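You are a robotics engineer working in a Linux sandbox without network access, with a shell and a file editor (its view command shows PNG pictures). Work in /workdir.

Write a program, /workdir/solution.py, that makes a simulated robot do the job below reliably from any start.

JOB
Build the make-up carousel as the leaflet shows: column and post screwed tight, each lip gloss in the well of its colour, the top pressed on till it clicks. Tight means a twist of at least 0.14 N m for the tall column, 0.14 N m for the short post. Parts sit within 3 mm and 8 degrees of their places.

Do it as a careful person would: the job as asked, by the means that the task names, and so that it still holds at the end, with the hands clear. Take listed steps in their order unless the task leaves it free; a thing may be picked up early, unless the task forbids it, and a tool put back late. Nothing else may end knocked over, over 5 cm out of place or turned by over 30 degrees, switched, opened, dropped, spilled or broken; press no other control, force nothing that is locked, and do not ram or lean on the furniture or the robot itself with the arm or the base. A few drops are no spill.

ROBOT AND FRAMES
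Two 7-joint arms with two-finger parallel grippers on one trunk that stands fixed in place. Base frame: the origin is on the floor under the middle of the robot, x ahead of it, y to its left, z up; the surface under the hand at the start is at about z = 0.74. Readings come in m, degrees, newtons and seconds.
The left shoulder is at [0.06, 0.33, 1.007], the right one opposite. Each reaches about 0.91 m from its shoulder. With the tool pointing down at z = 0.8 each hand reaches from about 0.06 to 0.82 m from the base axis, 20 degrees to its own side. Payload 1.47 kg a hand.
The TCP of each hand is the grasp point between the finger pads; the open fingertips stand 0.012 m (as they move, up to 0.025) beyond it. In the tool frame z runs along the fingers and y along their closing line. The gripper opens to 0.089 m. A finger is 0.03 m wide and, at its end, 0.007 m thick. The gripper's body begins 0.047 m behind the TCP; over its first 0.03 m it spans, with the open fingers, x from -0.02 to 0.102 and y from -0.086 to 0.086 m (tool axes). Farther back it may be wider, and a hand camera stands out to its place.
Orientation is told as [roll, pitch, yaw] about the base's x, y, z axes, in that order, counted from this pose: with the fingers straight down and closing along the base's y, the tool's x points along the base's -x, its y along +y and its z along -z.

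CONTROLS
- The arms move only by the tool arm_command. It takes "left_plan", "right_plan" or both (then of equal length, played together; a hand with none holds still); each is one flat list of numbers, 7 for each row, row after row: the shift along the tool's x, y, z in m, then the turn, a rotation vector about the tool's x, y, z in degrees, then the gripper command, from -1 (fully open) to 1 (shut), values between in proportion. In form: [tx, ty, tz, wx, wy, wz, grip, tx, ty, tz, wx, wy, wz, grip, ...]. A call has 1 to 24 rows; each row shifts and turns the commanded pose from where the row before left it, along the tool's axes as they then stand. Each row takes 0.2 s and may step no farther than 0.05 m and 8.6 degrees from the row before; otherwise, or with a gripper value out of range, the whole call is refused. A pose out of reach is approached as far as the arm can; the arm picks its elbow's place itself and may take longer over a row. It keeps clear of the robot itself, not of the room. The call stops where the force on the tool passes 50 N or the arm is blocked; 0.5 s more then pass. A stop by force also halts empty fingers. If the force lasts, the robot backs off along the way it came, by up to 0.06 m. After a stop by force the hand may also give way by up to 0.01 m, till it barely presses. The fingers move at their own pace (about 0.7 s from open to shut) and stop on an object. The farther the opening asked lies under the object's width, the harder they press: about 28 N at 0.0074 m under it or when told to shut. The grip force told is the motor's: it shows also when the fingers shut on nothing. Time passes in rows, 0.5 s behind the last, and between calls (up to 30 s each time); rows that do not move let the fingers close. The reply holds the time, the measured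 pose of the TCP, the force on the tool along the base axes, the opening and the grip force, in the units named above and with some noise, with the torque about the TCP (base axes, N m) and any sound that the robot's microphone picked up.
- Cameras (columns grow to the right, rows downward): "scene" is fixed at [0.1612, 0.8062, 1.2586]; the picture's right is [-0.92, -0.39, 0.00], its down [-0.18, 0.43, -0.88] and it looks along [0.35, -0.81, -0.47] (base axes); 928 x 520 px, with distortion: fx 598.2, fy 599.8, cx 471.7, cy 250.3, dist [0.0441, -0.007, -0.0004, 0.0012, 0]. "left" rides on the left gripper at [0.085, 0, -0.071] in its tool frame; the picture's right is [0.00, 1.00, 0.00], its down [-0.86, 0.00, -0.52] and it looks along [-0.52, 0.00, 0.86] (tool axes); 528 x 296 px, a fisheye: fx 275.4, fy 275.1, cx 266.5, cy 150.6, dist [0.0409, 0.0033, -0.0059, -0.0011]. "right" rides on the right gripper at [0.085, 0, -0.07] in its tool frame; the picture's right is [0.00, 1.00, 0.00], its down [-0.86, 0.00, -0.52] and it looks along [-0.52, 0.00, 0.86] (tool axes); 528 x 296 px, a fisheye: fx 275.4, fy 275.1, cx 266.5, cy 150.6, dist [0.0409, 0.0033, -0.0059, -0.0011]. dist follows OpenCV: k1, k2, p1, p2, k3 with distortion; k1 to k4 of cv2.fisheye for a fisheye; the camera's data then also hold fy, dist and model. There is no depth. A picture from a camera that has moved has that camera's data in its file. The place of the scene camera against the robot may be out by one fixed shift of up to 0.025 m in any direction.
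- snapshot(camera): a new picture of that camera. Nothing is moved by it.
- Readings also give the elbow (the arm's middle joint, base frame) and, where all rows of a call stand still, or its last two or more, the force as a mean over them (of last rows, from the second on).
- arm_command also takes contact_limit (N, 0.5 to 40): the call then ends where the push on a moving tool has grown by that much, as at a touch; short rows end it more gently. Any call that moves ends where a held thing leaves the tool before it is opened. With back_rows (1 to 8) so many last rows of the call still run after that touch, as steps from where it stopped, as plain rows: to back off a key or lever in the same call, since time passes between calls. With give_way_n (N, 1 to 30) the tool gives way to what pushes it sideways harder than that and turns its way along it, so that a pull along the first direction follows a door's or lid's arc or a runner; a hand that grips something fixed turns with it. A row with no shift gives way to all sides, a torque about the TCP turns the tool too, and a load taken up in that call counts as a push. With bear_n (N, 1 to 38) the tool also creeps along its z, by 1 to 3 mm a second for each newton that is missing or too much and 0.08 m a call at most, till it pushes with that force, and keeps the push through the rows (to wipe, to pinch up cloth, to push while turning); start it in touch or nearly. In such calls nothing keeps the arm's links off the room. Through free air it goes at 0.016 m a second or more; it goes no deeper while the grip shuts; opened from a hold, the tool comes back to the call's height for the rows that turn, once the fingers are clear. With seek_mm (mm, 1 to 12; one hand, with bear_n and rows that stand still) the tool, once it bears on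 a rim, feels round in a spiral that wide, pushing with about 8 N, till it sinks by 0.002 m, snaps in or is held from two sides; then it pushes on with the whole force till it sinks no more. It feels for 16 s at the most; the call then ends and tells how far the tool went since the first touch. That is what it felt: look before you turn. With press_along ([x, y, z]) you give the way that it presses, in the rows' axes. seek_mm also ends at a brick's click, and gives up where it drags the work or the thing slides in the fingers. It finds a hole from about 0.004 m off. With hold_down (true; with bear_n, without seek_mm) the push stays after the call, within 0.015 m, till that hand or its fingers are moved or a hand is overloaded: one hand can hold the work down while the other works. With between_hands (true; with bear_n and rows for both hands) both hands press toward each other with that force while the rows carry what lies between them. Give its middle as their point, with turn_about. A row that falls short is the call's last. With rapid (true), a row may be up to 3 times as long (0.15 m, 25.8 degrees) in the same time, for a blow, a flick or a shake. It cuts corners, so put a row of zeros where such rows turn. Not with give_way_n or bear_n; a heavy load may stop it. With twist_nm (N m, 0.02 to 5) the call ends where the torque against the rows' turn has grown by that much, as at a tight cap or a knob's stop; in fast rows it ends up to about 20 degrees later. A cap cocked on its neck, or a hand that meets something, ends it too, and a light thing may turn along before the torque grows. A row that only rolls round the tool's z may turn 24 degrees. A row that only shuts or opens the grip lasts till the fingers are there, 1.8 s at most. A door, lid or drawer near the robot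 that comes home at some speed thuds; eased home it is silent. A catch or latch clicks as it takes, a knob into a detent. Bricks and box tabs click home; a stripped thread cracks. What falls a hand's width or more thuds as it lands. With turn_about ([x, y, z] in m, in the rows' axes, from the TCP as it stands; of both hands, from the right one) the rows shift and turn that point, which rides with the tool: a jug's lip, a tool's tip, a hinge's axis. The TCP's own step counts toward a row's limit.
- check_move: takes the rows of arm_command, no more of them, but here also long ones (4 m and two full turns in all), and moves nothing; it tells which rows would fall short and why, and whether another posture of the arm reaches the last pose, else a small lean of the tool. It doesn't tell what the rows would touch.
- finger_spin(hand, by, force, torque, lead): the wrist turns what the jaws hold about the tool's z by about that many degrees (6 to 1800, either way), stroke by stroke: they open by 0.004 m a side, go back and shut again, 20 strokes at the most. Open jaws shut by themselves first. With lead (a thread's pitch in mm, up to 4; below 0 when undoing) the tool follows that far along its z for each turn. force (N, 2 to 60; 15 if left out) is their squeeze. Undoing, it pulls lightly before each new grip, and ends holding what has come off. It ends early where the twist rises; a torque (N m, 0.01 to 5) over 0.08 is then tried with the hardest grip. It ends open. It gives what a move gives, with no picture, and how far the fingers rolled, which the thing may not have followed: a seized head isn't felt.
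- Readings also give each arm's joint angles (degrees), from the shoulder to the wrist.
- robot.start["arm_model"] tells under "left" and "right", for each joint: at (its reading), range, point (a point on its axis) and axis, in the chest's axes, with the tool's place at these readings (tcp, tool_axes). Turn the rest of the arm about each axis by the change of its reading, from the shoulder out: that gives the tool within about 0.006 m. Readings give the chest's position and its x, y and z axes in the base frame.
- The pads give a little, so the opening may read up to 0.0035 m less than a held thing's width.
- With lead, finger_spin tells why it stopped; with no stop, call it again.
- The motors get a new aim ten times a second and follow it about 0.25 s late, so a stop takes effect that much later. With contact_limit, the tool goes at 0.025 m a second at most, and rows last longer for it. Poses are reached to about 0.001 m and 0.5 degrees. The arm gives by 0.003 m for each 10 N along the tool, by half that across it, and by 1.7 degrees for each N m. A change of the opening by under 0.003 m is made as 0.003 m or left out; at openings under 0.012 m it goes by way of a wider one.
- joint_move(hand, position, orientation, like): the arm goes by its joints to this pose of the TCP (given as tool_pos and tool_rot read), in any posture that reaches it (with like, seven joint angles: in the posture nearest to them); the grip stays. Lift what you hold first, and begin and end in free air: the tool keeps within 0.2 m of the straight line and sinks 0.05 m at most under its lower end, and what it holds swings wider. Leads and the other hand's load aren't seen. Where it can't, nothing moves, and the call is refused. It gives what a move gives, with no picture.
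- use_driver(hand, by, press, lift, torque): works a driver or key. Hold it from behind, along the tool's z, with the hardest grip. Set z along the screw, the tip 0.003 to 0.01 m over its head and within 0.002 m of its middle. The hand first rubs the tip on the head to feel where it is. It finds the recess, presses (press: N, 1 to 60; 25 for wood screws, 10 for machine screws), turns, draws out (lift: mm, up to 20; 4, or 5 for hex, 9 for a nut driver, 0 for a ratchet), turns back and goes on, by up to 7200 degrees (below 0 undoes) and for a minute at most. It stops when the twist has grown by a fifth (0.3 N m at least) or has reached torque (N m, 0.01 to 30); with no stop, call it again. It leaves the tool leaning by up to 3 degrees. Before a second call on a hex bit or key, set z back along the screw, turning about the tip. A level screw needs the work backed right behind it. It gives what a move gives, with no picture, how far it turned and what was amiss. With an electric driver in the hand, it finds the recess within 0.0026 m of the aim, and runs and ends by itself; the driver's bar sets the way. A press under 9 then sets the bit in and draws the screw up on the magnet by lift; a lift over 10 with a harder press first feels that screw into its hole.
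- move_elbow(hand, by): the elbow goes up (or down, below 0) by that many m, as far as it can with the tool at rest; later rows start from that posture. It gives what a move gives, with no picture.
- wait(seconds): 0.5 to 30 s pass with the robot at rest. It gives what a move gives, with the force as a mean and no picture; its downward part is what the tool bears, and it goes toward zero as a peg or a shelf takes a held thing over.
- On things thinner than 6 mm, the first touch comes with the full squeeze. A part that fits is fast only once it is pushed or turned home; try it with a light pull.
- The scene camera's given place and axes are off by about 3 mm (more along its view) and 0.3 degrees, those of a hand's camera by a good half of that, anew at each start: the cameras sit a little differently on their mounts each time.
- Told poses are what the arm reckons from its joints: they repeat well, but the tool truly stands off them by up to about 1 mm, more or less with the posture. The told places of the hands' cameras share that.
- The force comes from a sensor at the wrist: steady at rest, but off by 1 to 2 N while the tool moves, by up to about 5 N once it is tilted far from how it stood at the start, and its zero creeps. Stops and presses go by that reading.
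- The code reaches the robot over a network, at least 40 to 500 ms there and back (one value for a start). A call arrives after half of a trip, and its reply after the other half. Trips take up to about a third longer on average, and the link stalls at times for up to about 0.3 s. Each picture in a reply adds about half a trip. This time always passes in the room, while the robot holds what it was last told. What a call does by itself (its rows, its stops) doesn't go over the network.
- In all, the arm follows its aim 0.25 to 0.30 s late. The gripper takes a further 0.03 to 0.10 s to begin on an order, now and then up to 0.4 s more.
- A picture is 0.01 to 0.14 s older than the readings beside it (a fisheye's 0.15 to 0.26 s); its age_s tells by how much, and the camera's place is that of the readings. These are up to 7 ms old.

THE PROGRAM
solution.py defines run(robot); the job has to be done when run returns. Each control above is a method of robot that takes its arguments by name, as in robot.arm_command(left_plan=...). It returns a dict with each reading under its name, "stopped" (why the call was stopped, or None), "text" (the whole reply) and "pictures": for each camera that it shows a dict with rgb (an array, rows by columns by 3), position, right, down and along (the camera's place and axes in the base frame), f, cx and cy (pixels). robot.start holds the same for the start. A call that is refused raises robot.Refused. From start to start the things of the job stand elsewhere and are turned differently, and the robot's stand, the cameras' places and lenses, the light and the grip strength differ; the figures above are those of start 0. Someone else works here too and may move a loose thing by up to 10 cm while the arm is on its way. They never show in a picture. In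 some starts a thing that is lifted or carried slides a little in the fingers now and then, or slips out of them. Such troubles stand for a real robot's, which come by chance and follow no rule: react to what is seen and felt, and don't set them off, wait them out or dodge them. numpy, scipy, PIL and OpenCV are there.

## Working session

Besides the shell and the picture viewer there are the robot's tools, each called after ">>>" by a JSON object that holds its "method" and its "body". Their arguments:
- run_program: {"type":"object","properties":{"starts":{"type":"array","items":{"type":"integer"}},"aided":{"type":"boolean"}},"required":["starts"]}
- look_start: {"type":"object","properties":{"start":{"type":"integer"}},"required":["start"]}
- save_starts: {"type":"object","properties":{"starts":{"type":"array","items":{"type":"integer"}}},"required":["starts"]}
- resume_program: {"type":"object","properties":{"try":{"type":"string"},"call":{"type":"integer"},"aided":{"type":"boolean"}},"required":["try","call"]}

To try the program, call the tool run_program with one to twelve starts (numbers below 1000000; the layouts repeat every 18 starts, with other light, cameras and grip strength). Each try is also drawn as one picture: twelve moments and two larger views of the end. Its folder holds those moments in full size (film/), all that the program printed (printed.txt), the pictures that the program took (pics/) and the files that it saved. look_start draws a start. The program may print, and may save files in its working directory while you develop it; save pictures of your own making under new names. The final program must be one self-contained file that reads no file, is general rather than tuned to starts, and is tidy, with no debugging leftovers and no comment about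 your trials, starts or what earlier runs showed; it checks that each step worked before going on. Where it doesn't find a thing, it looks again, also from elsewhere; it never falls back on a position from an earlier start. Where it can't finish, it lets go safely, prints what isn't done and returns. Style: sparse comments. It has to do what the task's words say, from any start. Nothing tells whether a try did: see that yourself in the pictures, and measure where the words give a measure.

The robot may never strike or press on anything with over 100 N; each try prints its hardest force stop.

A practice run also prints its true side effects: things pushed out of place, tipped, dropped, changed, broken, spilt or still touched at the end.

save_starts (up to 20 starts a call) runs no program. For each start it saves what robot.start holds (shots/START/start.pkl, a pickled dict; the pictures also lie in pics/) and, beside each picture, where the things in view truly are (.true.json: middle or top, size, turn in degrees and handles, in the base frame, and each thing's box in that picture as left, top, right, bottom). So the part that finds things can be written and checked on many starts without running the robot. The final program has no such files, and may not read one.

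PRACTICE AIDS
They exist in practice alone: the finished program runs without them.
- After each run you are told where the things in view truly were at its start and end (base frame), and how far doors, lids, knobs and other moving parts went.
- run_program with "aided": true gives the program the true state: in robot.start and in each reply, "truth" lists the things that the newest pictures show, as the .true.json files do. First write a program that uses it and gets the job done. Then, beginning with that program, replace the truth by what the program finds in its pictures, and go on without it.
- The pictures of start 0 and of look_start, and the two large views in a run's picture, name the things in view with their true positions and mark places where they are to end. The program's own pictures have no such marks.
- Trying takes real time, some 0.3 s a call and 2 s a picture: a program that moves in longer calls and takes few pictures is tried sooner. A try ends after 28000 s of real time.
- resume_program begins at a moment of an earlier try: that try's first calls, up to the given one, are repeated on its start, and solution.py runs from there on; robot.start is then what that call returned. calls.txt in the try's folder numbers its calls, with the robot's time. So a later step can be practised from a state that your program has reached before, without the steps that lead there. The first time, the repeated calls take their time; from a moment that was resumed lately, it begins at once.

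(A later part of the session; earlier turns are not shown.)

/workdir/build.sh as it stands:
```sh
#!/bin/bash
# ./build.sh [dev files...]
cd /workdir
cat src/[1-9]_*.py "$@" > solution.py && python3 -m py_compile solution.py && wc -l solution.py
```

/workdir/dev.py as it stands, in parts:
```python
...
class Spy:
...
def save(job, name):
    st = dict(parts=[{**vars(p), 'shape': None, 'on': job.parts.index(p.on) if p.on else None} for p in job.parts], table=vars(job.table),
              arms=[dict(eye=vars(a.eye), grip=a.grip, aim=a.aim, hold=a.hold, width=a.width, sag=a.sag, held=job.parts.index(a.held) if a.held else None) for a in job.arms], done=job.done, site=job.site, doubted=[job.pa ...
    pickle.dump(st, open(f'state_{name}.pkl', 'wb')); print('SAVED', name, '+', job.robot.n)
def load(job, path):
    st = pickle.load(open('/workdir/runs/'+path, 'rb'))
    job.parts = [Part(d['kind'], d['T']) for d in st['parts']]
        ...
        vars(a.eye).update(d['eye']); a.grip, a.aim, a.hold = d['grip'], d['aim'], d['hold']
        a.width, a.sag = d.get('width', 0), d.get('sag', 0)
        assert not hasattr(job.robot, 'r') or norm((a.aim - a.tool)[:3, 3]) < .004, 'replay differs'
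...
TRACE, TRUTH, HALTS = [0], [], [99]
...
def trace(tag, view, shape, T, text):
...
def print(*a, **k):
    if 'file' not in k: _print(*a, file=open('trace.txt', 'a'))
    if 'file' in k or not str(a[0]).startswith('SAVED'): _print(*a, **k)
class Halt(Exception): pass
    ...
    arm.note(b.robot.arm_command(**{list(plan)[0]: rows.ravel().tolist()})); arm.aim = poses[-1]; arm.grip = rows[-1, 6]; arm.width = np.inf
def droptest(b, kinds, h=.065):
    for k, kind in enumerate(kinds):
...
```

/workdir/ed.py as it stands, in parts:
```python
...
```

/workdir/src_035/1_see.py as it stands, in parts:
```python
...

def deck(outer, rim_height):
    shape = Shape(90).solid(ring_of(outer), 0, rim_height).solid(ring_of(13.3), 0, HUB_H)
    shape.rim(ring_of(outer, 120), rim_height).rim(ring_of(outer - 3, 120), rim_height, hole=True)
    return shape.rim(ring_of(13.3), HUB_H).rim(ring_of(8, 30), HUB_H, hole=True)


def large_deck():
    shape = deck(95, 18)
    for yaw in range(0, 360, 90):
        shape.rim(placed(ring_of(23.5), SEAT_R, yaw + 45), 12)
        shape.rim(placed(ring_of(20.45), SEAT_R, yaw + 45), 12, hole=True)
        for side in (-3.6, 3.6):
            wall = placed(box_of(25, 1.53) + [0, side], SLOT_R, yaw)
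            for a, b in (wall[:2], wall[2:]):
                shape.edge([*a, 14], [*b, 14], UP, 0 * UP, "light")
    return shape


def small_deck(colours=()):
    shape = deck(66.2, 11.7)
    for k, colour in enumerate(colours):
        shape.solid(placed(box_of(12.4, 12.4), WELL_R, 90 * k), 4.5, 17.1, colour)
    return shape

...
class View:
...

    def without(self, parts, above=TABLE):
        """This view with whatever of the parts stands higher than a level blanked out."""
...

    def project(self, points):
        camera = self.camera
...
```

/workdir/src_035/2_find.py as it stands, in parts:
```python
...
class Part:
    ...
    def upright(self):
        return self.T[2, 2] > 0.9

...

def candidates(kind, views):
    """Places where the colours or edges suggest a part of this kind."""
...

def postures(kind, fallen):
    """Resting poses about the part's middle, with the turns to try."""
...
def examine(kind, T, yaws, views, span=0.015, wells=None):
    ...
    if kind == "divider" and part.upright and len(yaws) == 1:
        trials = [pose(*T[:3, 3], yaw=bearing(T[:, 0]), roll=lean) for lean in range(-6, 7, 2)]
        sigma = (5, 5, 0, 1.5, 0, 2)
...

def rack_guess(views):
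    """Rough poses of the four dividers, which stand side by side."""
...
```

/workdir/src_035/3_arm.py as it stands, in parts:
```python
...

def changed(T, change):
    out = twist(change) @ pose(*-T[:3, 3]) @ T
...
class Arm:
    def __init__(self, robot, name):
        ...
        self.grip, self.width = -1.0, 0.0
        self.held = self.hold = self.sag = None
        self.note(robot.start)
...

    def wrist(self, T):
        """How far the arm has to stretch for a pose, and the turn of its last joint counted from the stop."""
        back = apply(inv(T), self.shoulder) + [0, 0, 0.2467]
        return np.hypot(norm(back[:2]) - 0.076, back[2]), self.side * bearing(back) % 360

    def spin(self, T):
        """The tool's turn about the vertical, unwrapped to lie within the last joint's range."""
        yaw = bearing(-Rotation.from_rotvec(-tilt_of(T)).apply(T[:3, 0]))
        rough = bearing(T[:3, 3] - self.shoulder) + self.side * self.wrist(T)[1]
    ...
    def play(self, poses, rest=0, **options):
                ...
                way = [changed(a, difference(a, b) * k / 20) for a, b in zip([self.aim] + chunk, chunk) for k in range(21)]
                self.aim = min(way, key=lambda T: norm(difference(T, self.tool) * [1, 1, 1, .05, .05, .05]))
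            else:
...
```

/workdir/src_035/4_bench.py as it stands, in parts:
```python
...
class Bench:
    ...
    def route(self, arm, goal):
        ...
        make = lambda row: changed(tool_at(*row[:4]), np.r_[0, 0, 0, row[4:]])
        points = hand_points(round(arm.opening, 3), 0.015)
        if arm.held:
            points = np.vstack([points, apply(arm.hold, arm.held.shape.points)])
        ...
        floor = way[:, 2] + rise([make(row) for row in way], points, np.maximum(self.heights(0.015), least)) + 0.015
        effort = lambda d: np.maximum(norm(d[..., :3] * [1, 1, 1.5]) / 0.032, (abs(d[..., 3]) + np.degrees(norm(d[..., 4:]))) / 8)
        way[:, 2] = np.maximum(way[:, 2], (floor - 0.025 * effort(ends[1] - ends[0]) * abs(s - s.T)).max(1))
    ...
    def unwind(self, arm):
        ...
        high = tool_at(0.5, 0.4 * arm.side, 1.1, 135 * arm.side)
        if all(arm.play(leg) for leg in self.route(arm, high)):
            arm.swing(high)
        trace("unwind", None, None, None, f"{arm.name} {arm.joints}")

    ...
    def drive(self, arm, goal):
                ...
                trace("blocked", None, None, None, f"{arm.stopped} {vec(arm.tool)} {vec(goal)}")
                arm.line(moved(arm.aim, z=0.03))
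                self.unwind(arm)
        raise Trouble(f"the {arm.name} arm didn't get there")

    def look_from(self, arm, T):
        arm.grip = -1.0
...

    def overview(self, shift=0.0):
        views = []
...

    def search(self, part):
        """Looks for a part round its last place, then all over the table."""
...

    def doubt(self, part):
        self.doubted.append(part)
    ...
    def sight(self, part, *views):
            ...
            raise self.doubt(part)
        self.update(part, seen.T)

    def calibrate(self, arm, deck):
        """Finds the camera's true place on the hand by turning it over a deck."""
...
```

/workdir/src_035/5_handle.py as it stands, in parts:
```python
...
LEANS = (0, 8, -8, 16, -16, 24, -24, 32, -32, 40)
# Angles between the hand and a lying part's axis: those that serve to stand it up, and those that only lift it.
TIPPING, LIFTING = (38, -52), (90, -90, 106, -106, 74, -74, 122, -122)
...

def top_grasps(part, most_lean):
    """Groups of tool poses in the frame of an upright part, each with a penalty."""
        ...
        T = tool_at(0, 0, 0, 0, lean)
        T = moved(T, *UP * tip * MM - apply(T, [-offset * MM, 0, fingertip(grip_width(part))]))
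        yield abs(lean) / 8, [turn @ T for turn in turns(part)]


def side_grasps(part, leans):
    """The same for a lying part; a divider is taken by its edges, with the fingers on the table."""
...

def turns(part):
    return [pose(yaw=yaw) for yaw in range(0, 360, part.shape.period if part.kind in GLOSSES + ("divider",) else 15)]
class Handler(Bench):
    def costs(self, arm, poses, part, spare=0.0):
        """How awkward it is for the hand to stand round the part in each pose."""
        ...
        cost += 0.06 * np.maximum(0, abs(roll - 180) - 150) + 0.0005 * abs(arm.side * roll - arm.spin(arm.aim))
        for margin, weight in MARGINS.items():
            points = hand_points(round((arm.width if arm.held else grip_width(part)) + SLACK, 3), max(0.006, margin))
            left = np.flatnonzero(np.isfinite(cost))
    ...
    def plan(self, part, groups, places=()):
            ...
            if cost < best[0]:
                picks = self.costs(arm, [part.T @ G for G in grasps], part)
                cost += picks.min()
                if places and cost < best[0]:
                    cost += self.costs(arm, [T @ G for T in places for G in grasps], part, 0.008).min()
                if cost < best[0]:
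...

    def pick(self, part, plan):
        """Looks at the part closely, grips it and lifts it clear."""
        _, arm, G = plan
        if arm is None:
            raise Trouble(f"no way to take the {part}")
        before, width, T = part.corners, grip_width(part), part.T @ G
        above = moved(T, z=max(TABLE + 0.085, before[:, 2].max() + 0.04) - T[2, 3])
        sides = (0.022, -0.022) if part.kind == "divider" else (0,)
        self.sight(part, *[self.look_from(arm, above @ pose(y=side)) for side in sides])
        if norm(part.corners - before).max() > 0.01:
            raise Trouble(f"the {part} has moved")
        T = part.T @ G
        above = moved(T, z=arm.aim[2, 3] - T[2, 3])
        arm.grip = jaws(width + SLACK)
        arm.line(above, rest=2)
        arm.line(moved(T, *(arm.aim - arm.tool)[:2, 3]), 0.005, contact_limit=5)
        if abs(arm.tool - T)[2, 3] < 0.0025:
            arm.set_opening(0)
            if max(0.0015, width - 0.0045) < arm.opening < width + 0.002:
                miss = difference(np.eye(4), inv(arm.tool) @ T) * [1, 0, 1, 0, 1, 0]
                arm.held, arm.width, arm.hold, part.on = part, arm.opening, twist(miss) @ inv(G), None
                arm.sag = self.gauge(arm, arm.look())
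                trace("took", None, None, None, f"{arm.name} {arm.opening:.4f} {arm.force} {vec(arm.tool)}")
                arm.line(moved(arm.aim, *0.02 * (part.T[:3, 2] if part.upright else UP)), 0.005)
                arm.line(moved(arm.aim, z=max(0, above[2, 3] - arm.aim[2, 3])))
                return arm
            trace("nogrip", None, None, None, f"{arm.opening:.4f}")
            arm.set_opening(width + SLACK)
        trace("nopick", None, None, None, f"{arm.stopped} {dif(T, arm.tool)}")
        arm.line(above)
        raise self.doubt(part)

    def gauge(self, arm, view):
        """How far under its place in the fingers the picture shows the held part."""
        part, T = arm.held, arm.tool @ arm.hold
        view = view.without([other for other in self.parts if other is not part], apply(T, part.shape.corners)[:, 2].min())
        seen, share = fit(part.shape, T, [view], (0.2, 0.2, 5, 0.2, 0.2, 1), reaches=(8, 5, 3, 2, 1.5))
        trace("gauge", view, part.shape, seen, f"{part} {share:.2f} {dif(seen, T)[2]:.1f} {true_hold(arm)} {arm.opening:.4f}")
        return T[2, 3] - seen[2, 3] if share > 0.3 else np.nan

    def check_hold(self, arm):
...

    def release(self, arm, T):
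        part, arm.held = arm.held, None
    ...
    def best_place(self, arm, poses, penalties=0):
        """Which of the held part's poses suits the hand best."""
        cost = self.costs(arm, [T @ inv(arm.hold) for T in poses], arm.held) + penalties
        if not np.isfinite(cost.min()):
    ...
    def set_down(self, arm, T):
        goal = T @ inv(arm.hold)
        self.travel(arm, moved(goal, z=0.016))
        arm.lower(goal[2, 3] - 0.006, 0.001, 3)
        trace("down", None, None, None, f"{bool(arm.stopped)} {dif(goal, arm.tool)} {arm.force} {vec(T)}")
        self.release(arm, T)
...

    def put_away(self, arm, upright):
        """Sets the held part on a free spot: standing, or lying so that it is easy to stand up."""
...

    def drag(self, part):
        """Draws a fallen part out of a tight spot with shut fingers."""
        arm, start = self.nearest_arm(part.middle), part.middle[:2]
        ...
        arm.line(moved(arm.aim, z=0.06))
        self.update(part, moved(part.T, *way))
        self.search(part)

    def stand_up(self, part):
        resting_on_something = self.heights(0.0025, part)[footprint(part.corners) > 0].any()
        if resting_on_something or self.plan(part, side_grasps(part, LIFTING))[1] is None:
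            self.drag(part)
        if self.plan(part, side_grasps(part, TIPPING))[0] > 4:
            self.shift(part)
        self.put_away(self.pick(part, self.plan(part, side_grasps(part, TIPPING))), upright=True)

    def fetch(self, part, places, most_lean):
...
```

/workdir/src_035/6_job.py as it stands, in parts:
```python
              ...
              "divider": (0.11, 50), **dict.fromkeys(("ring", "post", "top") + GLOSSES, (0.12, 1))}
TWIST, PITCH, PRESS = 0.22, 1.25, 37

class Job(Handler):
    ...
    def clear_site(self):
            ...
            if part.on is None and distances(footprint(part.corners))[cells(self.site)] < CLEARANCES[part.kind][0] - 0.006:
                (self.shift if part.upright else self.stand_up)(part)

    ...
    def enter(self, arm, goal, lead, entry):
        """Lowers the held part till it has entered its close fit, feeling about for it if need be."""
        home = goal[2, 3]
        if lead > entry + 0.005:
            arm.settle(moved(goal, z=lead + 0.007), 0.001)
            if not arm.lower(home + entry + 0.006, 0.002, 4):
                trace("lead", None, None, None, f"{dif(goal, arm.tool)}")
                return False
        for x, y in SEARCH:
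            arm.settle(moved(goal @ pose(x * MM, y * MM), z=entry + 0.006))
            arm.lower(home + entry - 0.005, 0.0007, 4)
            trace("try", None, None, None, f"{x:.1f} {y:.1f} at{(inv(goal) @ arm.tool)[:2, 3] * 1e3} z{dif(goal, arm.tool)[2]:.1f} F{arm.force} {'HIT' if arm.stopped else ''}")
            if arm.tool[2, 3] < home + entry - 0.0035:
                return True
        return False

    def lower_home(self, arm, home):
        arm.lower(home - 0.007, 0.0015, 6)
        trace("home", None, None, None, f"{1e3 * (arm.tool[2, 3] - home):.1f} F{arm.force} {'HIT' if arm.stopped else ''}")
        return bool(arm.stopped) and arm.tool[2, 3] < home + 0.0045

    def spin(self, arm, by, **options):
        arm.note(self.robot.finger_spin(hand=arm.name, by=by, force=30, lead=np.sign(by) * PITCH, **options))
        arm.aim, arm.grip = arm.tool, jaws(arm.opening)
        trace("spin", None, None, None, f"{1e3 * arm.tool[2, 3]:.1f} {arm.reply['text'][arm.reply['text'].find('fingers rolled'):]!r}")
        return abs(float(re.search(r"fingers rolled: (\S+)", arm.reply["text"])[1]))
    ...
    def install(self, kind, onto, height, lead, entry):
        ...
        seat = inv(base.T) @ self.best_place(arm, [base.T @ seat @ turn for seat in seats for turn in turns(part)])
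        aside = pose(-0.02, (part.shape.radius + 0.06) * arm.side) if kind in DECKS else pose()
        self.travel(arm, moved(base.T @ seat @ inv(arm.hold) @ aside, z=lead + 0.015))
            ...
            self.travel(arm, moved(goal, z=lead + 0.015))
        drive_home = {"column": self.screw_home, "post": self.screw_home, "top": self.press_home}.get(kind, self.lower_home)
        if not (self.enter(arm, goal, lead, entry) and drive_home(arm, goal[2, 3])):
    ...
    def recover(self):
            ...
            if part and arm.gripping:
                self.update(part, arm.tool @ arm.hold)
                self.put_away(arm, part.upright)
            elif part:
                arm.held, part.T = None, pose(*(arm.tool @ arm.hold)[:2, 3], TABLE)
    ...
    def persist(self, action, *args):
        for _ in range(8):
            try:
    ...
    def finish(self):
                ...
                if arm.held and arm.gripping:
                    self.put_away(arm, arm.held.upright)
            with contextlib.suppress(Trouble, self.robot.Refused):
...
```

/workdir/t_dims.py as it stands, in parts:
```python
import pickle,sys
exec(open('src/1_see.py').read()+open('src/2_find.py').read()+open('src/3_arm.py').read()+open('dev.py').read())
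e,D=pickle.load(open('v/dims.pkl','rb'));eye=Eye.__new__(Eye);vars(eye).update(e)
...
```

```bash
cd /workdir && python3 - <<'E'
from ed import *
# ---- shapes
cut('src/1_see.py','def deck(outer','def small_deck','''def deck(outer, rim_height):
    shape, outside, inside = Shape(90), ring_of(outer, 24), ring_of(outer - 3, 24)
    for k in range(24):
        shape.solid(np.array([outside[k - 1], outside[k], inside[k], inside[k - 1]]), 0, rim_height)
    shape.solid(ring_of(outer), 0, 3.6).solid(ring_of(13.3), 0, HUB_H)
    shape.rim(ring_of(outer, 120), rim_height).rim(ring_of(outer - 3, 120), rim_height, hole=True)
    return shape.rim(ring_of(13.3), HUB_H).rim(ring_of(8, 30), HUB_H, hole=True)


def large_deck():
    shape = deck(95, 18)
    for yaw in range(0, 360, 90):
        shape.solid(placed(ring_of(23.5, 16), SEAT_R, yaw + 45), 0, 12).solid(placed(box_of(28, 5), SLOT_R, yaw), 0, 14)
        shape.rim(placed(ring_of(23.5), SEAT_R, yaw + 45), 12)
        shape.rim(placed(ring_of(20.45), SEAT_R, yaw + 45), 12, hole=True)
        for side in (-3.6, 3.6):
            wall = placed(box_of(25, 1.53) + [0, side], SLOT_R, yaw)
            for a, b in (wall[:2], wall[2:]):
                shape.edge([*a, 14], [*b, 14], UP, 0 * UP, "light")
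    return shape


''')
# ---- arm
sub('src/3_arm.py','self.held = self.hold = self.sag = None','self.held = self.hold = None')
cut('src/3_arm.py','    def wrist(self','    def spin(self','''    def wrist(self, T):
        """For a pose: the arm's stretch, the last joint's turn from its stop, and roughly the wrist's bend."""
        back = apply(inv(T), self.shoulder) + [0, 0, 0.2467]
        line = np.array([-back[2], norm(back[:2]) - 0.076])
        forearm = np.arccos(np.clip((line @ line + 0.35 ** 2 - 0.297 ** 2) / (0.7 * norm(line)), -1, 1))
        return norm(line), self.side * bearing(back) % 360, bearing(line) - np.degrees(forearm)

''')
sub('src/3_arm.py','''def changed(T, change):''','''def nearest(poses, T):
    return int(np.argmin([norm(difference(other, T) * [1, 1, 1, .05, .05, .05]) for other in poses]))


def changed(T, change):''')
sub('src/3_arm.py','''self.aim = min(way, key=lambda T: norm(difference(T, self.tool) * [1, 1, 1, .05, .05, .05]))''','''self.aim = way[nearest(way, self.tool)]''')
# ---- bench
cut('src/4_bench.py','''        points = hand_points(round(arm.opening, 3), 0.015)
        if arm.held:''','        effort =','''        heights = np.maximum(self.heights(0.015) + 0.02 * bool(arm.held), 0.055 * (norm((goal - start)[:2, 3]) > 0.08))
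        floor = way[:, 2] + rise([make(row) for row in way], arm.outline(), heights) + 0.015
''')
sub('src/3_arm.py','''    def wrist(self, T):''','''    def outline(self):
        """Points all over the hand and its load."""
        if self.held:
            return np.vstack([hand_points(round(self.opening, 3), 0.015), apply(self.hold, self.held.shape.points)])
        return np.vstack([hand_points(round(self.opening, 3), 0.015), hand_points(0.089, 0.015)])

    def wrist(self, T):''')
sub('src/4_bench.py','''        if all(arm.play(leg) for leg in self.route(arm, high)):
            arm.swing(high)
''','''        if not all(arm.play(leg) for leg in self.route(arm, high)):
            arm.line(moved(arm.aim, z=max(0, high[2, 3] - arm.aim[2, 3])))
        arm.swing(high)
''')
sub('src/4_bench.py','''                arm.line(moved(arm.aim, z=0.03))
                self.unwind(arm)
''','''                way = sum(legs, [])
                back = way[nearest(way, arm.tool)::-1][:10]
                if arm.line(back[0]):
                    arm.play(back)
                self.unwind(arm)
''')
cut('src/4_bench.py','    def look_from(','    def overview','''    def hover(self, arm, T):
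        """Goes to a pose, or as near over it as there is room."""
        self.travel(arm, moved(T, z=max(0, rise([T], arm.outline(), self.heights(0.015))[0] + 0.02)))

    def look_from(self, arm, T):
        arm.grip = -1.0
        self.hover(arm, T)
        return arm.look()

''')
cut('src/4_bench.py','    def search(self','    def doubt(self','''    def spot(self, part, views):
        """The best match for a part in these views, wherever and however it rests."""
        others = [other for other in self.parts if other is not part and other not in self.doubted]
        if part.on:
            found = [examine(part.kind, moved(part.T, *xy - part.T[:2, 3]), (0,), views)
                     for xy in candidates(part.kind, views, part.T[2, 3] - TABLE)]
        else:
            found = detect(part.kind, [view.without(others) for view in views], others, fallen=True)[:1]
            if not (found and found[0].score > 0.7):
                found += detect_askew(part.kind, views, others, self.table)
        trace("spot", None, None, None, f"{part} {[(round(float(p.score), 2), vec(p.T)) for p in found[:3]]}")
        return [seen for seen in found if seen.sure]

    def adopt(self, part, found):
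        """Takes over the best of the matches; a mounted part moves with all that is under it."""
        seen, bottom = max(found, key=lambda seen: seen.score), part
        while bottom.on:
            bottom = bottom.on
        self.update(bottom, moved(bottom.T, *(seen.T - part.T)[:3, 3]))
        self.update(part, seen.T)
        part.shape, part.wells = seen.shape, seen.wells

    def search(self, part):
        """Looks for a part round its last place, then all over the table."""
        views = list(self.look_around(part.middle))
        for other in self.parts:
            loose = not other.on and not any(upper.on is other for upper in self.parts)
            if loose and other not in self.doubted and norm((other.middle - part.middle)[:2]) < 0.13:
                if not self.measure(other, *views):
                    self.adopt(other, self.spot(other, views) or [other])
        found = self.spot(part, views)
        for shift in (0.0, 0.05):
            if not any(seen.score > SURE[part.kind] + 0.15 - 3 * shift for seen in found):
                afar = self.spot(part, self.overview(shift))
                if afar:
                    found += self.spot(part, list(self.look_around(max(afar, key=lambda seen: seen.score).middle)))
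        if not found:
            raise Trouble(f"the {part} is nowhere to be seen")
        self.adopt(part, found)

''')
sub('src/4_bench.py','''        self.update(part, seen.T)

    def calibrate''','''        self.adopt(part, [seen])

    def calibrate''')
E
python3 - <<'E'
import sys; sys.path.insert(0,'/workdir')
from ed import *
f='src/5_handle.py'
cut(f,'# Angles between the hand and a lying','def top_grasps','''SIDE_LEANS = (-52, 38, 0, 16, -16, 32, -32)
SLENDER = ("column", "post", "divider", "pot") + GLOSSES
SLACK = 0.012
MARGINS = {0.0025: np.inf, 0.006: 1.5, 0.012: 0.5, 0.02: 0.2}


def grip_width(part, G):
    if part.kind == "divider":
        return [0.055, 0.003, 0.044][abs(G[:3, 1]).argmax()]
    return GRIPS[part.kind][0] * MM


''')
sub(f,'''fingertip(grip_width(part))]))
        yield abs(lean) / 8''','''fingertip(grip_width(part, T))]))
        yield abs(lean) / 8''')
cut(f,'def side_grasps','def turns','''def side_grasps(part, heights, bother):
    """The same for a fallen part, with the jaws closing level; those that can't stand it up cost extra."""
    axes = part.T[:3, :3].T
    if part.kind == "divider":
        across = [sign * axis for axis in axes for sign in (1, -1) if abs(axis[2]) < 0.35]
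    elif abs(axes[2, 2]) > 0.98:
        across = np.c_[ring_of(1, 12), np.zeros(12)]
    else:
        across = [np.cross(UP, sign * axes[2]) for sign in (1, -1)]
    gap, spare = (0.0007, 0.0003) if part.kind == "divider" else (0.0018, 0.004 * (part.kind in GLOSSES))
    for y, lean, along in itertools.product(across, SIDE_LEANS, (0, 8, -8)):
        T = pose(roll=90 - between(UP, y), yaw=bearing(y) - 90) @ tool_at(0, 0, 0, 0, lean)
        width, point = grip_width(part, inv(part.T) @ T), apply(part.T, UP * (GRIPS[part.kind][-1] + along) * MM)
        T = moved(T, *point - 0.004 * UP - fingertip(width) * T[:3, 2])
        lift = max(0, *(rise([T], hand_points(round(w, 3), 0.006), heights)[0] + gap for w in (width, width + SLACK)))
        if lift < 0.004 + 0.015 * abs(np.sin(np.radians(lean))) + spare:
            G = inv(part.T) @ moved(T, z=lift)
            fallen = min((1 - rest[2, 2] for rest in rests(part, G)), default=np.inf)
            yield bother * fallen + abs(lean) / 80 * (fallen > 0.5) + abs(along) / 12, [G]


def rests(part, G):
    """The poses in which a hand with this grasp can put the part on the table, about the origin."""
    axis = np.eye(3)[2 if abs(G[2, 1]) < 0.5 else 0]
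    side = np.cross(G[:3, 1], axis) / norm(np.cross(G[:3, 1], axis))
    for up in (axis, side, -axis, -side):
        if -54 < bearing([-up @ G[:3, 2], -up @ G[:3, 0]]) < 42:
            T = np.eye(4)
            T[:3, :3] = np.cross(np.cross(axis, side), up), np.cross(axis, side), up
            yield moved(T, *-T[:2, 2] * part.shape.height / 2, TABLE - (part.shape.corners @ up).min())


''')
cut(f,'    def costs(self','        for margin, weight','''    def costs(self, arm, poses, part, width, spare=0.0):
        """How awkward it is for the hand to stand round the part in each pose."""
        stretch, roll, bend = np.array([arm.wrist(moved(T, z=0.05)) for T in poses]).T
        cost = np.where((stretch > STRETCH - spare) | (bend < 28), np.inf, 20 * np.maximum(0, abs(stretch - 0.45) - 0.15))
        free_roll = 150 - 0.5 * np.array([between(-UP, T[:3, 2]) for T in poses])
        cost += 0.06 * (np.maximum(0, abs(roll - 180) - free_roll) + np.maximum(0, 45 - bend))
        cost += 0.0005 * abs(arm.side * roll - arm.spin(arm.aim))
''')
sub(f,'round((arm.width if arm.held else grip_width(part)) + SLACK, 3)','round(width + SLACK, 3)')
sub(f,'''                picks = self.costs(arm, [part.T @ G for G in grasps], part)
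''','''                width = grip_width(part, grasps[0])
                picks = self.costs(arm, [part.T @ G for G in grasps], part, width)
''')
sub(f,'for G in grasps], part, 0.008)','for G in grasps], part, width, 0.008)')
cut(f,'    def pick(self','    def release','''    def pick(self, part, plan):
        """Looks at the part closely, grips it and lifts it clear."""
        _, arm, G = plan
        if arm is None:
            raise Trouble(f"no way to take the {part}")
        before, width, T = part.corners, grip_width(part, G), part.T @ G
        above = moved(T, z=max(TABLE + 0.085, before[:, 2].max() + 0.04) - T[2, 3])
        sides = (0.022, -0.022) if part.kind == "divider" else (0,)
        self.sight(part, *[self.look_from(arm, above @ pose(y=side)) for side in sides])
        if norm(part.corners - before).max() > 0.01:
            raise Trouble(f"the {part} has moved")
        T = part.T @ G
        up = UP - T[2, 1] * T[:3, 1]
        above = moved(T, *up / up[2] * (arm.aim - T)[2, 3])
        arm.grip = jaws(width + SLACK)
        arm.line(above, rest=2)
        arm.line(moved(T, *(arm.aim - arm.tool)[:2, 3]), 0.005, contact_limit=5)
        if abs(arm.tool - T)[2, 3] < 0.0025:
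            arm.set_opening(0)
            if max(0.0015, width - 0.0045) < arm.opening < width + 0.002:
                miss = difference(np.eye(4), inv(arm.tool) @ T) * [1, 0, 1, 0, 1, 0]
                squared = pose(yaw=wrap(bearing(G[:, 1]), 90) * (part.kind in GLOSSES))
                arm.held, arm.width, arm.hold, part.on = part, arm.opening, twist(miss) @ inv(G) @ squared, None
                trace("took", None, None, None, f"{arm.name} {arm.opening:.4f} {arm.force} {vec(arm.tool)}")
                arm.line(moved(arm.aim, *0.02 * up), 0.005)
                arm.line(moved(arm.aim, z=max(0, above[2, 3] - arm.aim[2, 3])))
                return arm
            trace("nogrip", None, None, None, f"{arm.opening:.4f}")
            arm.set_opening(width + SLACK)
        trace("nopick", None, None, None, f"{bool(arm.stopped)} {dif(T, arm.tool)}")
        arm.line(above)
        raise self.doubt(part)

    def check_hold(self, arm):
        """Takes a picture and allows for any sliding in the fingers."""
        view = arm.look()
        part, T = arm.held, arm.tool @ arm.hold
        bare = view.without([other for other in self.parts if other is not part], apply(T, part.shape.corners)[:, 2].min())
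        fits = [fit(part.shape, moved(T, z=-slide), [bare], (0.2, 0.2, 5, 0.2, 0.2, 1), reaches=(5, 3, 2, 1.5))
                for slide in np.arange(0, 0.025, 0.005)]
        seen, share = max(fits, key=lambda one: one[1] - 5 * abs(one[0] - T)[2, 3])
        trace("gauge", bare, part.shape, seen, f"{part} {share:.2f} {dif(seen, T)[2]:.1f} {true_hold(arm)} {arm.opening:.4f}")
        if share > 0.25 and (T - seen)[2, 3] > 0.002:
            trace("SLID", None, None, None, "")
            arm.hold = inv(arm.tool) @ moved(T, z=(seen - T)[2, 3])
        self.update(part, arm.tool @ arm.hold)
        return view

''')
sub(f,'for T in poses], arm.held) + penalties','for T in poses], arm.held, arm.width) + penalties')
sub(f,'''        self.travel(arm, moved(goal, z=0.016))
        arm.lower(goal[2, 3] - 0.006, 0.001, 3)
''','''        self.travel(arm, moved(goal, z=0.03))
        arm.lower(goal[2, 3] + 0.007, 0.003, 6)
        arm.lower(goal[2, 3] - 0.006, 0.001, 3)
''')
cut(f,'    def put_away','    def drag','''    def put_away(self, arm):
        """Sets the held part on a free spot: standing, or else lying so that it is easy to stand up."""
        part, poses, penalties = arm.held, [], []
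        spots = list(itertools.product(self.free_spots(arm, part), range(0, 360, 30)))
        for rest in rests(part, inv(arm.hold)):
            places = [pose(*xy, yaw=yaw) @ rest for (xy, _), yaw in spots]
            later = [np.full(len(places), 10 * (1 - rest[2, 2]))]
            if abs(rest[2, 2]) < 0.5:
                later += [3 + self.costs(arm, [T @ G for T in places], part, grip_width(part, G))
                          for penalty, (G,) in side_grasps(Part(part.kind, rest), 0 * self.table.fixed, 1) if penalty < 0.1]
            poses += places
            penalties += list(np.min(later, 0) + [penalty for (_, penalty), _ in spots])
        self.set_down(arm, self.best_place(arm, poses, np.array(penalties)))

    def shift(self, part, bother=2.5):
        """Moves a part to a free spot."""
        groups = list(top_grasps(part, 40)) if part.upright else []
        if part.T[2, 2] < 0.98:
            groups += side_grasps(part, self.heights(0.0025, part), bother)
        plan = self.plan(part, groups)
        if plan[1] is None:
            self.drag(part)
            raise self.doubt(part)
        self.put_away(self.pick(part, plan))

''')
sub(f,'"""Draws a fallen part out of a tight spot with shut fingers."""','"""Draws a part out of a tight spot with shut fingers."""')
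cut(f,'''        self.update(part, moved(part.T, *way))''',None,'''        self.update(part, moved(part.T, *way))

    def fetch(self, part, places, most_lean):
        """Picks the part up in a way that suits one of the places, and first moves it if that takes it."""
        for bother in (2.5, 8, 8):
            if not part.upright:
                self.shift(part, bother)
        if not part.upright or self.plan(part, top_grasps(part, most_lean), places)[0] > 6:
            self.shift(part)
        return self.pick(part, self.plan(part, top_grasps(part, most_lean) if part.upright else (), places))
''')
sub(f,'SLENDER = ("column", "post", "divider", "pot") + GLOSSES\n','')
f='src/6_job.py'
sub(f,'(self.shift if part.upright else self.stand_up)(part)','self.shift(part)')
sub(f,'''                self.update(part, arm.tool @ arm.hold)
                self.put_away(arm, part.upright)
''','''                self.update(part, arm.tool @ arm.hold)
                self.put_away(arm)
''')
sub(f,'self.put_away(arm, arm.held.upright)','self.put_away(arm)')
cut(f,'''        home = goal[2, 3]
        if lead > entry''','    def lower_home','''        home = goal[2, 3]
        arm.line(moved(goal, z=arm.aim[2, 3] - home), 0.005)
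        if not arm.lower(home + lead + 0.007, 0.003, 6):
            trace("early", None, None, None, f"{dif(goal, arm.tool)} {arm.force}")
            return False
        if lead > entry + 0.005:
            arm.settle(moved(goal, z=lead + 0.007), 0.001)
            if not arm.lower(home + entry + 0.006, 0.002, 4):
                trace("lead", None, None, None, f"{dif(goal, arm.tool)}")
                return False
        too_high = 0
        for x, y in SEARCH:
            arm.settle(moved(goal @ pose(x * MM, y * MM), z=entry + 0.006))
            arm.lower(home + entry - 0.005, 0.0007, 4)
            trace("try", None, None, None, f"{x:.1f} {y:.1f} at{(inv(goal) @ arm.tool)[:2, 3] * 1e3} z{dif(goal, arm.tool)[2]:.1f} F{arm.force} {'HIT' if arm.stopped else ''}")
            if arm.tool[2, 3] < home + entry - 0.0035:
                return True
            too_high += arm.tool[2, 3] > home + entry + 0.004
            if too_high > 2:
                break
        return False

''')
cut(f,'        aside = pose(-0.02','        drive_home =','''        above = moved(base.T @ seat @ inv(arm.hold), z=lead + HOVER)
        if kind in DECKS:
            self.hover(arm, above @ pose(-0.02, (part.shape.radius + 0.06) * arm.side))
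        else:
            self.travel(arm, above)
        self.sight(base, self.check_hold(arm))
        goal = base.T @ seat @ inv(arm.hold)
        if kind in DECKS:
            self.travel(arm, moved(goal, z=lead + HOVER))
        else:
            arm.line(moved(arm.aim, z=max(0, goal[2, 3] + lead + 0.012 - arm.aim[2, 3])), 0.005)
''')
sub(f,'TWIST, PITCH, PRESS = 0.22, 1.25, 37','TWIST, PITCH, PRESS, HOVER = 0.22, 1.25, 37, 0.03')
sub(f,'for _ in range(8):','for _ in range(10):')
f='src/2_find.py'
sub(f,'return self.T[2, 2] > 0.9','return self.T[2, 2] > 0.8')
cut(f,'def candidates(','def postures','''def candidates(kind, views, level=0.0):
    """Places where the colours or edges suggest a part of this kind, so high over the table."""
    if kind == "ring":
        grey = [view.shade() for view in views]
        lines = [np.minimum(abs(image - cv2.GaussianBlur(image, (0, 0), 2.5)), 0.08) / 0.08 for image in grey]
        lines, bare = blend(views, lines, level + 0.008), vote(views, "table", level + 0.008)
        plain = (band(bare, 0.02, 0.03) > 0.6) & (band(bare, 0, 0.017) > 0.2) | (level > 0)
        return peaks(plain * (np.minimum(band(lines, 0, 0.011), band(lines, 0.011, 0.017)) - band(lines, 0.022, 0.03)),
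                     0.02, 0.05, 14)
    if kind == "foot" or kind in DECKS:
        return peaks(circles(views, SHAPES[kind].radius - MM, level + SHAPES[kind].solids[0][-1, 2]), 0.04, 0.25, 4)
    colour, r = SHAPES[kind].hulls[0][1], min(SHAPES[kind].radius, 0.02)
    return peaks(band(vote(views, colour, level + 0.015), 0, r), 0.03, 0.15, 14 if colour in ("pink", "brass") else 6)


''')
sub(f,'trials = [pose(*T[:3, 3], yaw=bearing(T[:, 0]), roll=lean) for lean in range(-6, 7, 2)]','trials = [T @ pose(roll=lean) for lean in range(-6, 7, 2)]')
sub(f,'def rack_guess(views):','''def tumbled(shape, views, table):
    """Rough poses, at any height and tilt, in which a shape lies within its colours in the views."""
    glow = {colour: [(cv2.GaussianBlur(view.mask(colour), (0, 0), 1.2) - 0.5) * view.clear for view in views]
            for _, colour in shape.hulls}
    match = lambda points, colour: sum(view.sample(image, view.project(points)) for view, image in zip(views, glow[colour]))
    middle, levels = UP * shape.height / 2, np.arange(0.004, 0.17, 0.006)
    marks = [(0.9 * corners[::max(1, len(corners) // 16)] + 0.1 * corners.mean(0) - middle, colour) for corners, colour in shape.hulls]
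    votes = np.array([match(np.dstack([GRID[::2, ::2], np.full((160, 320), TABLE + z)]), shape.hulls[0][1]) for z in levels])
    votes = ndimage.uniform_filter(votes, 2) * (table.top * (table.fixed < 0.03))[::2, ::2]
    random, count = np.random.default_rng(0), 400

    def merit(turn, place):
        points = [(marks @ turn.as_matrix().transpose(0, 2, 1) + place[:, None], colour) for marks, colour in marks_of]
        sunk = np.maximum(0, TABLE - np.min([p[..., 2].min(1) for p, _ in points], 0))
        return sum(match(p, colour).mean(1) for p, colour in points) - 100 * sunk

    marks_of = marks
    for xy in peaks(np.kron(votes.max(0), np.ones((2, 2))), 0.04, 0.3, 3):
        z = TABLE + levels[votes[(slice(None), *np.array(cells(xy)) // 2)].argmax()]
        turn, place = Rotation.random(count, random), np.r_[xy, z] + random.normal(0, 0.012, (count, 3))
        score = merit(turn, place)
        for size in 0.95 ** np.arange(60):
            new_turn = Rotation.from_rotvec(random.normal(0, 0.4 * size, (count, 3))) * turn
            new_place = place + random.normal(0, 0.007 * size, (count, 3))
            score = np.r_[score, merit(new_turn, new_place)]
            keep = np.arange(count) + count * (score[count:] > score[:count])
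            keep = keep[np.argsort(-score[keep])]
            keep[-count // 20:] = keep[:count // 20]
            turn, place, score = Rotation.concatenate([turn, new_turn])[keep], np.r_[place, new_place][keep], score[keep]
        for k in range(0, count // 2, count // 16):
            yield twist(np.r_[place[k], turn[k].as_rotvec()]) @ pose(*-middle)


def perched(kind, views):
    """Rough poses of a pale, flat part that rests on something."""
    for level in (0.006, 0.014, 0.025, 0.045):
        for x, y in candidates(kind, views, level)[:8 if kind == "ring" else 2]:
            T = examine(kind, pose(x, y, TABLE + level), (0,), best_views(views, (x, y, TABLE + level)) or views).T
            yield from (T @ pose(roll=roll, pitch=pitch) for roll, pitch in [(0, 0), *ring_of(12, 6)])


def detect_askew(kind, views, known, table):
    """The best match for a part that has come to rest on or against something, if there is one."""
    shape, wells, found = SHAPES[kind], None, []
    if kind in ("ring", "foot") + DECKS:
        views = [view.without([part for part in known if part.kind == kind]) for view in views]
        rough = perched(kind, views)
    else:
        views = [view.without(known, colour=shape.hulls[0][1]) for view in views]
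        rough = tumbled(shape, views, table)
    for T in rough:
        part = Part(kind, T)
        near = best_views(views, part.middle)
        if len(near) > 1:
            if kind == "small deck":
                T, part.wells = well_colours(T, near)
                part.shape = small_deck(part.wells)
            part.T, share = fit(part.shape, T, near, (6, 6, 8, 10, 10, 10), pose(*part.middle), (8, 5, 3, 2, 1.5, 1.5))
            part.score = (np.sqrt(share * painted(part.shape, part.T, near)) if part.shape.hulls else share) - 0.05
            if part.corners[:, 2].min() > TABLE - 0.003:
                found.append(part)
    return sorted(found, key=lambda part: -part.score)[:1]


def rack_guess(views):''')
f='src/1_see.py'
cut(f,'    def without(self','    def project','''    def without(self, parts, above=TABLE, colour=None):
        """This view with whatever of the parts stands higher than a level, or has a colour, blanked out."""
        view, blank = copy.copy(self), np.zeros_like(self.clear)
        for part in parts:
            for corners in [c for c, own in part.shape.hulls if own == colour] if colour else part.shape.solids:
                corners = apply(part.T, corners)
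                if corners[:, 2].max() > above:
                    blank |= self.cover(np.maximum(corners, [-np.inf, -np.inf, above]))
        view.clear = self.clear * (1 - cv2.dilate(blank, np.ones((5, 5), np.uint8)))
        return view

''')
sub('dev.py',"width=a.width, sag=a.sag,","width=a.width,")
sub('dev.py',"a.width, a.sag = d.get('width', 0), d.get('sag', 0)","a.width = d.get('width', 0)")
E
./full.sh 3 && python3 - <<'E'
exec(open('/workdir/off.py').read())
for s in (8,12,13):
    b=offline(f'035_start{s}/state_13.pkl'); p=b.one('post')
    t=time.time(); g=list(side_grasps(p,b.heights(.0025,p),2.5)); 
    c,arm,G=b.plan(p,g); print(len(g),round(c,2),arm.name,vec(p.T@G),[vec(r) for r in rests(p,G)],round(time.time()-t,2))
E
```

```text
1666 solution.py
39 2.6 right [ 753.4 -521.9  770.4 -180.    38.  -139.6] [array([  0.,   0., 740.,   0.,   0., -90.]), array([ 32.4,   0. , 752.3,  90. ,  -0. , -90. ])] 0.08
36 4.86 right [ 698.3 -231.6  772.9  180.     0.     2.3] [array([ 32.4,   0. , 752.3,  90. ,  -0. , -90. ])] 0.08
42 5.71 right [ 606.2 -446.5  772.   180.   -16.   -48.5] [array([-32.4,   0. , 752.3,  90. ,   0. ,  90. ])] 0.09
```

```bash
cd /workdir && python3 - <<'E'
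from ed import *
cut('dev.py','def droptest',None,'''def loose(b, kind, k=0):
    L = [p for p in b.every(kind) if p.on is None]; return L[k % len(L)]
def truth_near(p):
    if not TRUTH: return ''
    t = min(TRUTH, key=lambda t: norm(np.array(t['centre']) - p.middle)); return f"truth {t['name'][:12]} {(np.array(t['centre']) - p.middle) * 1e3}"
def dropon(b, kind, spots, at=None):
    """static drops at (radius mm, bearing, height mm) round the carousel (or round `at`)"""
    for k, (r, a, h) in enumerate(spots):
        p = loose(b, kind, k)
        try:
            def go():
                place = pose(*((at or b.one('foot')).middle[:2] + pose(yaw=a)[:2, 0] * r * MM), TABLE + h * MM, yaw=37 * k)
                arm = b.fetch(p, [moved(place, z=.05)], 24)
                T = b.best_place(arm, [moved(place, z=.05) @ t for t in turns(p)])
                T = moved(T, z=-.05) @ inv(arm.hold)
                b.travel(arm, moved(T, z=max(0, rise([T], arm.outline(), b.heights(.006))[0] + .004)))
                print('DROP', p, vec(arm.tool @ arm.hold))
                arm.width = np.inf; h_, arm.held = arm.held, None; arm.set_opening(arm.opening + .01); arm.held = h_
            b.persist(go)
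            b.persist(lambda: None)
            print('FOUND', p, vec(p.T), truth_near(p)); save(b, f'found{TRACE[0]}')
            arm = b.nearest_arm(p.middle)
            trace('fell', b.look_from(arm, tool_at(*p.middle[:2], TABLE + .12, 120 * arm.side)), p.shape, p.T, str(p))
            def mend():
                b.clear_site()
                for bother in (2.5, 8, 8):
                    if p.T[2, 2] < .98 or p.T[2, 3] > TABLE + .003: b.shift(p, bother)
                arm = b.nearest_arm(p.middle)
                b.sight(p, b.look_from(arm, tool_at(*p.middle[:2], TABLE + .13, 120 * arm.side)))
            b.persist(mend); print('MENDED', p, vec(p.T))
        except Trouble as t:
            print('FAILED', p, t); b.doubted.clear()
            for arm in b.arms: arm.held = None
            return
''')
sub('dev.py',"str(a[0]).startswith('SAVED')","str(a[0]).startswith(('SAVED', 'DROP'))")
E
cat > multi.py <<'E'
"""multi.py 'RUN:STATE:code' ... : dev build that resumes from whichever saved state matches"""
import sys,subprocess
rows=[]
for a in sys.argv[1:]:
    run,state,code=a.split(':',2)
    n=[l.split()[3] for l in open(f'/workdir/runs/{run}/trace.txt') if l.startswith(f'SAVED {state} +')][-1]
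    rows.append((run,state,int(n),code)); print(run,state,'call',n)
open('/workdir/x.py','w').write(f'''
def run(robot):
    for name, state, n, code in {rows!r}:
        arms = pickle.load(open(f'/workdir/runs/{{name}}/state_{{state}}.pkl', 'rb'))['arms']
        if all(norm(a['aim'][:3, 3] - robot.start[h + '_tool_pos']) < .004 for a, h in zip(arms, ('left', 'right'))): break
    else: raise Exception('no state matches')
    b = Job(Spy(robot, n)); HALTS[0] = 25; load(b, f'{{name}}/state_{{state}}.pkl')
    try: exec(code, globals(), dict(b=b))
    except Halt: pass
    except Trouble as t: print('GAVE UP', t)
''')
subprocess.run(['/workdir/build.sh','dev.py','x.py'])
E
python3 multi.py '035_start12:5:dropon(b,"divider",[(62,200,50),(70,20,60)]);dropon(b,"pot",[(66,150,50),(80,300,60)])' '035_start12:15:dropon(b,"brown",[(45,20,170),(58,200,170)]);dropon(b,"top",[(45,100,230)])'; grep -c . runs/035_start12/calls.txt; python3 -c "
import json;print(json.load(open('/workdir/shots/0/pics/000_scene.true.json')))" | cut -c1-400
```

```text
1688 solution.py
035_start12 5 call 161
035_start12 15 call 399
510
{'time_s': 0.0, 'things': [{'name': 'carousel foot', 'centre': [0.654, -0.098, 0.773], 'size': [0.144, 0.144, 0.066], 'yaw': 70.0, 'tilt': 0, 'foot_top_z': [0.74, 0.806], 'box': [387, 196, 463, 246]}, {'name': 'bearing ring', 'centre': [0.729, 0.044, 0.744], 'size': [0.034, 0.034, 0.009], 'yaw': 96.0, 'tilt': 0, 'foot_top_z': [0.74, 0.749], 'box': [340, 244, 360, 259]}, {'name': 'bearing ring', 'c
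```

```bash
cd /workdir && python3 - <<'E'
from ed import *
sub('dev.py','''{(np.array(t['centre']) - p.middle) * 1e3}"''','''{(np.array(t['centre']) - p.middle) * 1e3} tilt {t.get('tilt')} vs {between(UP, p.T[:3, 2]):.0f}"''')
E
./build.sh dev.py x.py
```

```text
1688 solution.py
```

>>> {"method": "resume_program", "body": {"try": "035_start12", "call": 161, "aided": true}}

```text
start 12: the program ran to its end; ended at 3770 s after 1248 calls; force stops 0; side effects: none; picture: runs/036_start12/film.png
truly, at the start (base frame, m): carousel foot middle [0.595, -0.048, 0.773], turned 90.0 degrees; bearing ring middle [0.461, -0.091, 0.744], turned -134.0 degrees; bearing ring middle [0.433, -0.187, 0.744], turned -116.0 degrees; divider middle [0.478, 0.38, 0.768], turned -90.0 degrees; brush pot middle [0.728, 0.145, 0.763], turned -5.0 degrees; divider middle [0.511, 0.38, 0.768], turned -90.0 degrees; brush pot middle [0.691, 0.357, 0.763], turned -7.0 degrees; divider middle [0.55, 0.38, 0.768], turned -90.0 degrees; brush pot middle [0.605, 0.076, 0.763], turned -174.0 degrees; divider middle [0.586, 0.38, 0.768], turned -90.0 degrees; brush pot middle [0.651, 0.436, 0.763], turned 173.0 degrees; lip gloss middle [0.442, -0.321, 0.771], turned 88.0 degrees; lip gloss middle [0.72, -0.024, 0.771], turned 127.0 degrees; lip gloss middle [0.724, 0.019, 0.771], turned -25.0 degrees; lip gloss middle [0.75, -0.138, 0.771], turned 176.0 degrees; large deck middle [0.538, 0.224, 0.754], turned -82.0 degrees
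truly, at the end (base frame, m): carousel foot middle [0.463, 0.048, 0.773], turned 52.0 degrees; bearing ring middle [0.433, -0.187, 0.744], turned -116.0 degrees; divider middle [0.478, 0.38, 0.768], turned -90.0 degrees; brush pot middle [0.728, 0.145, 0.763], turned -5.0 degrees; divider middle [0.41, 0.04, 0.778], turned -124.0 degrees; brush pot middle [0.691, 0.357, 0.763], turned -7.0 degrees; divider middle [0.517, 0.014, 0.791], turned -31.0 degrees; brush pot middle [0.605, 0.076, 0.763], turned -174.0 degrees; divider middle [0.43, -0.007, 0.791], turned -121.0 degrees; brush pot middle [0.447, 0.235, 0.763], turned 82.0 degrees; lip gloss middle [0.442, -0.321, 0.771], turned 88.0 degrees; lip gloss middle [0.72, -0.024, 0.771], turned 127.0 degrees; lip gloss middle [0.724, 0.019, 0.771], turned -25.0 degrees; lip gloss middle [0.75, -0.138, 0.771], turned 176.0 degrees; large deck middle [0.463, 0.048, 0.779], turned -121.0 degrees; small deck middle [0.575, -0.222, 0.754], turned -99.0 degrees
Trying again: the divider is nowhere to be seen.
Trying again: the divider is nowhere to be seen.
Trying again: the divider is nowhere to be seen.
FOUND divider [ 392.2   23.4  765.    33.6  -83.9 -145.1] truth divider [13.8 -1.8 11.1] tilt 90 vs 85
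Trying again: the divider isn't where it should be.
Trying again: the divider isn't where it should be.
Trying again: the divider isn't where it should be.
Trying again: the divider is nowhere to be seen.
Trying again: the divider isn't where it should be.
Trying again: the divider is nowhere to be seen.
Trying again: the divider is nowhere to be seen.
Trying again: the divider isn't where it should be.
Trying again: the divider is nowhere to be seen.
Trying again: the divider is nowhere to be seen.
FAILED divider the divider is nowhere to be seen
FOUND pot [405.3  90.5 787.5 -68.3  25.4 -20.1] truth brush pot [ 0.9 -1.3 -0.2] tilt 71 vs 70
Trying again: the divider has moved.
Trying again: the divider isn't where it should be.
Trying again: the divider is nowhere to be seen.
Trying again: the divider isn't where it should be.
Trying again: the divider is nowhere to be seen.
Trying again: the divider is nowhere to be seen.
Trying again: the divider is nowhere to be seen.
Trying again: the divider is nowhere to be seen.
Trying again: the divider is nowhere to be seen.
Trying again: the divider is nowhere to be seen.
FAILED pot the divider is nowhere to be seen
```

>>> {"method": "resume_program", "body": {"try": "035_start12", "call": 399, "aided": true}}

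```text
start 12: the program crashed; ended at 1068 s after 0 calls; force stops 0; side effects: none; picture: runs/037_start12/film.png
truly, at the start (base frame, m): carousel foot middle [0.595, -0.048, 0.773], turned 90.0 degrees; bearing ring middle [0.461, -0.091, 0.744], turned -134.0 degrees; bearing ring middle [0.433, -0.187, 0.744], turned -116.0 degrees; divider middle [0.478, 0.38, 0.768], turned -90.0 degrees; brush pot middle [0.728, 0.145, 0.763], turned -5.0 degrees; divider middle [0.511, 0.38, 0.768], turned -90.0 degrees; brush pot middle [0.691, 0.357, 0.763], turned -7.0 degrees; divider middle [0.55, 0.38, 0.768], turned -90.0 degrees; brush pot middle [0.605, 0.076, 0.763], turned -174.0 degrees; divider middle [0.586, 0.38, 0.768], turned -90.0 degrees; brush pot middle [0.651, 0.436, 0.763], turned 173.0 degrees; lip gloss middle [0.442, -0.321, 0.771], turned 88.0 degrees; lip gloss middle [0.72, -0.024, 0.771], turned 127.0 degrees; lip gloss middle [0.724, 0.019, 0.771], turned -25.0 degrees; lip gloss middle [0.75, -0.138, 0.771], turned 176.0 degrees; large deck middle [0.538, 0.224, 0.754], turned -82.0 degrees
truly, at the end (base frame, m): carousel foot middle [0.463, 0.048, 0.773], turned 52.0 degrees; bearing ring middle [0.463, 0.047, 0.865], turned -151.0 degrees; divider middle [0.414, 0.088, 0.791], turned 143.0 degrees; brush pot middle [0.402, 0.04, 0.792], turned 76.0 degrees; divider middle [0.504, 0.097, 0.791], turned 53.0 degrees; brush pot middle [0.525, 0.056, 0.792], turned -89.0 degrees; divider middle [0.515, 0.01, 0.791], turned -37.0 degrees; brush pot middle [0.471, -0.015, 0.792], turned 117.0 degrees; divider middle [0.422, -0.003, 0.791], turned -127.0 degrees; brush pot middle [0.455, 0.109, 0.792], turned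 151.0 degrees; lip gloss middle [0.442, -0.321, 0.771], turned 88.0 degrees; lip gloss middle [0.72, -0.024, 0.771], turned 127.0 degrees; lip gloss middle [0.724, 0.019, 0.771], turned -25.0 degrees; lip gloss middle [0.75, -0.138, 0.771], turned 176.0 degrees; large deck middle [0.463, 0.048, 0.779], turned -127.0 degrees; small deck middle [0.464, 0.047, 0.883], turned -49.0 degrees
Traceback (most recent call last):
  File "solution.py", line 1684, in run
    else: raise Exception('no state matches')
          ^^^^^^^^^^^^^^^^^^^^^^^^^^^^^^^^^^^
Exception: no state matches
```

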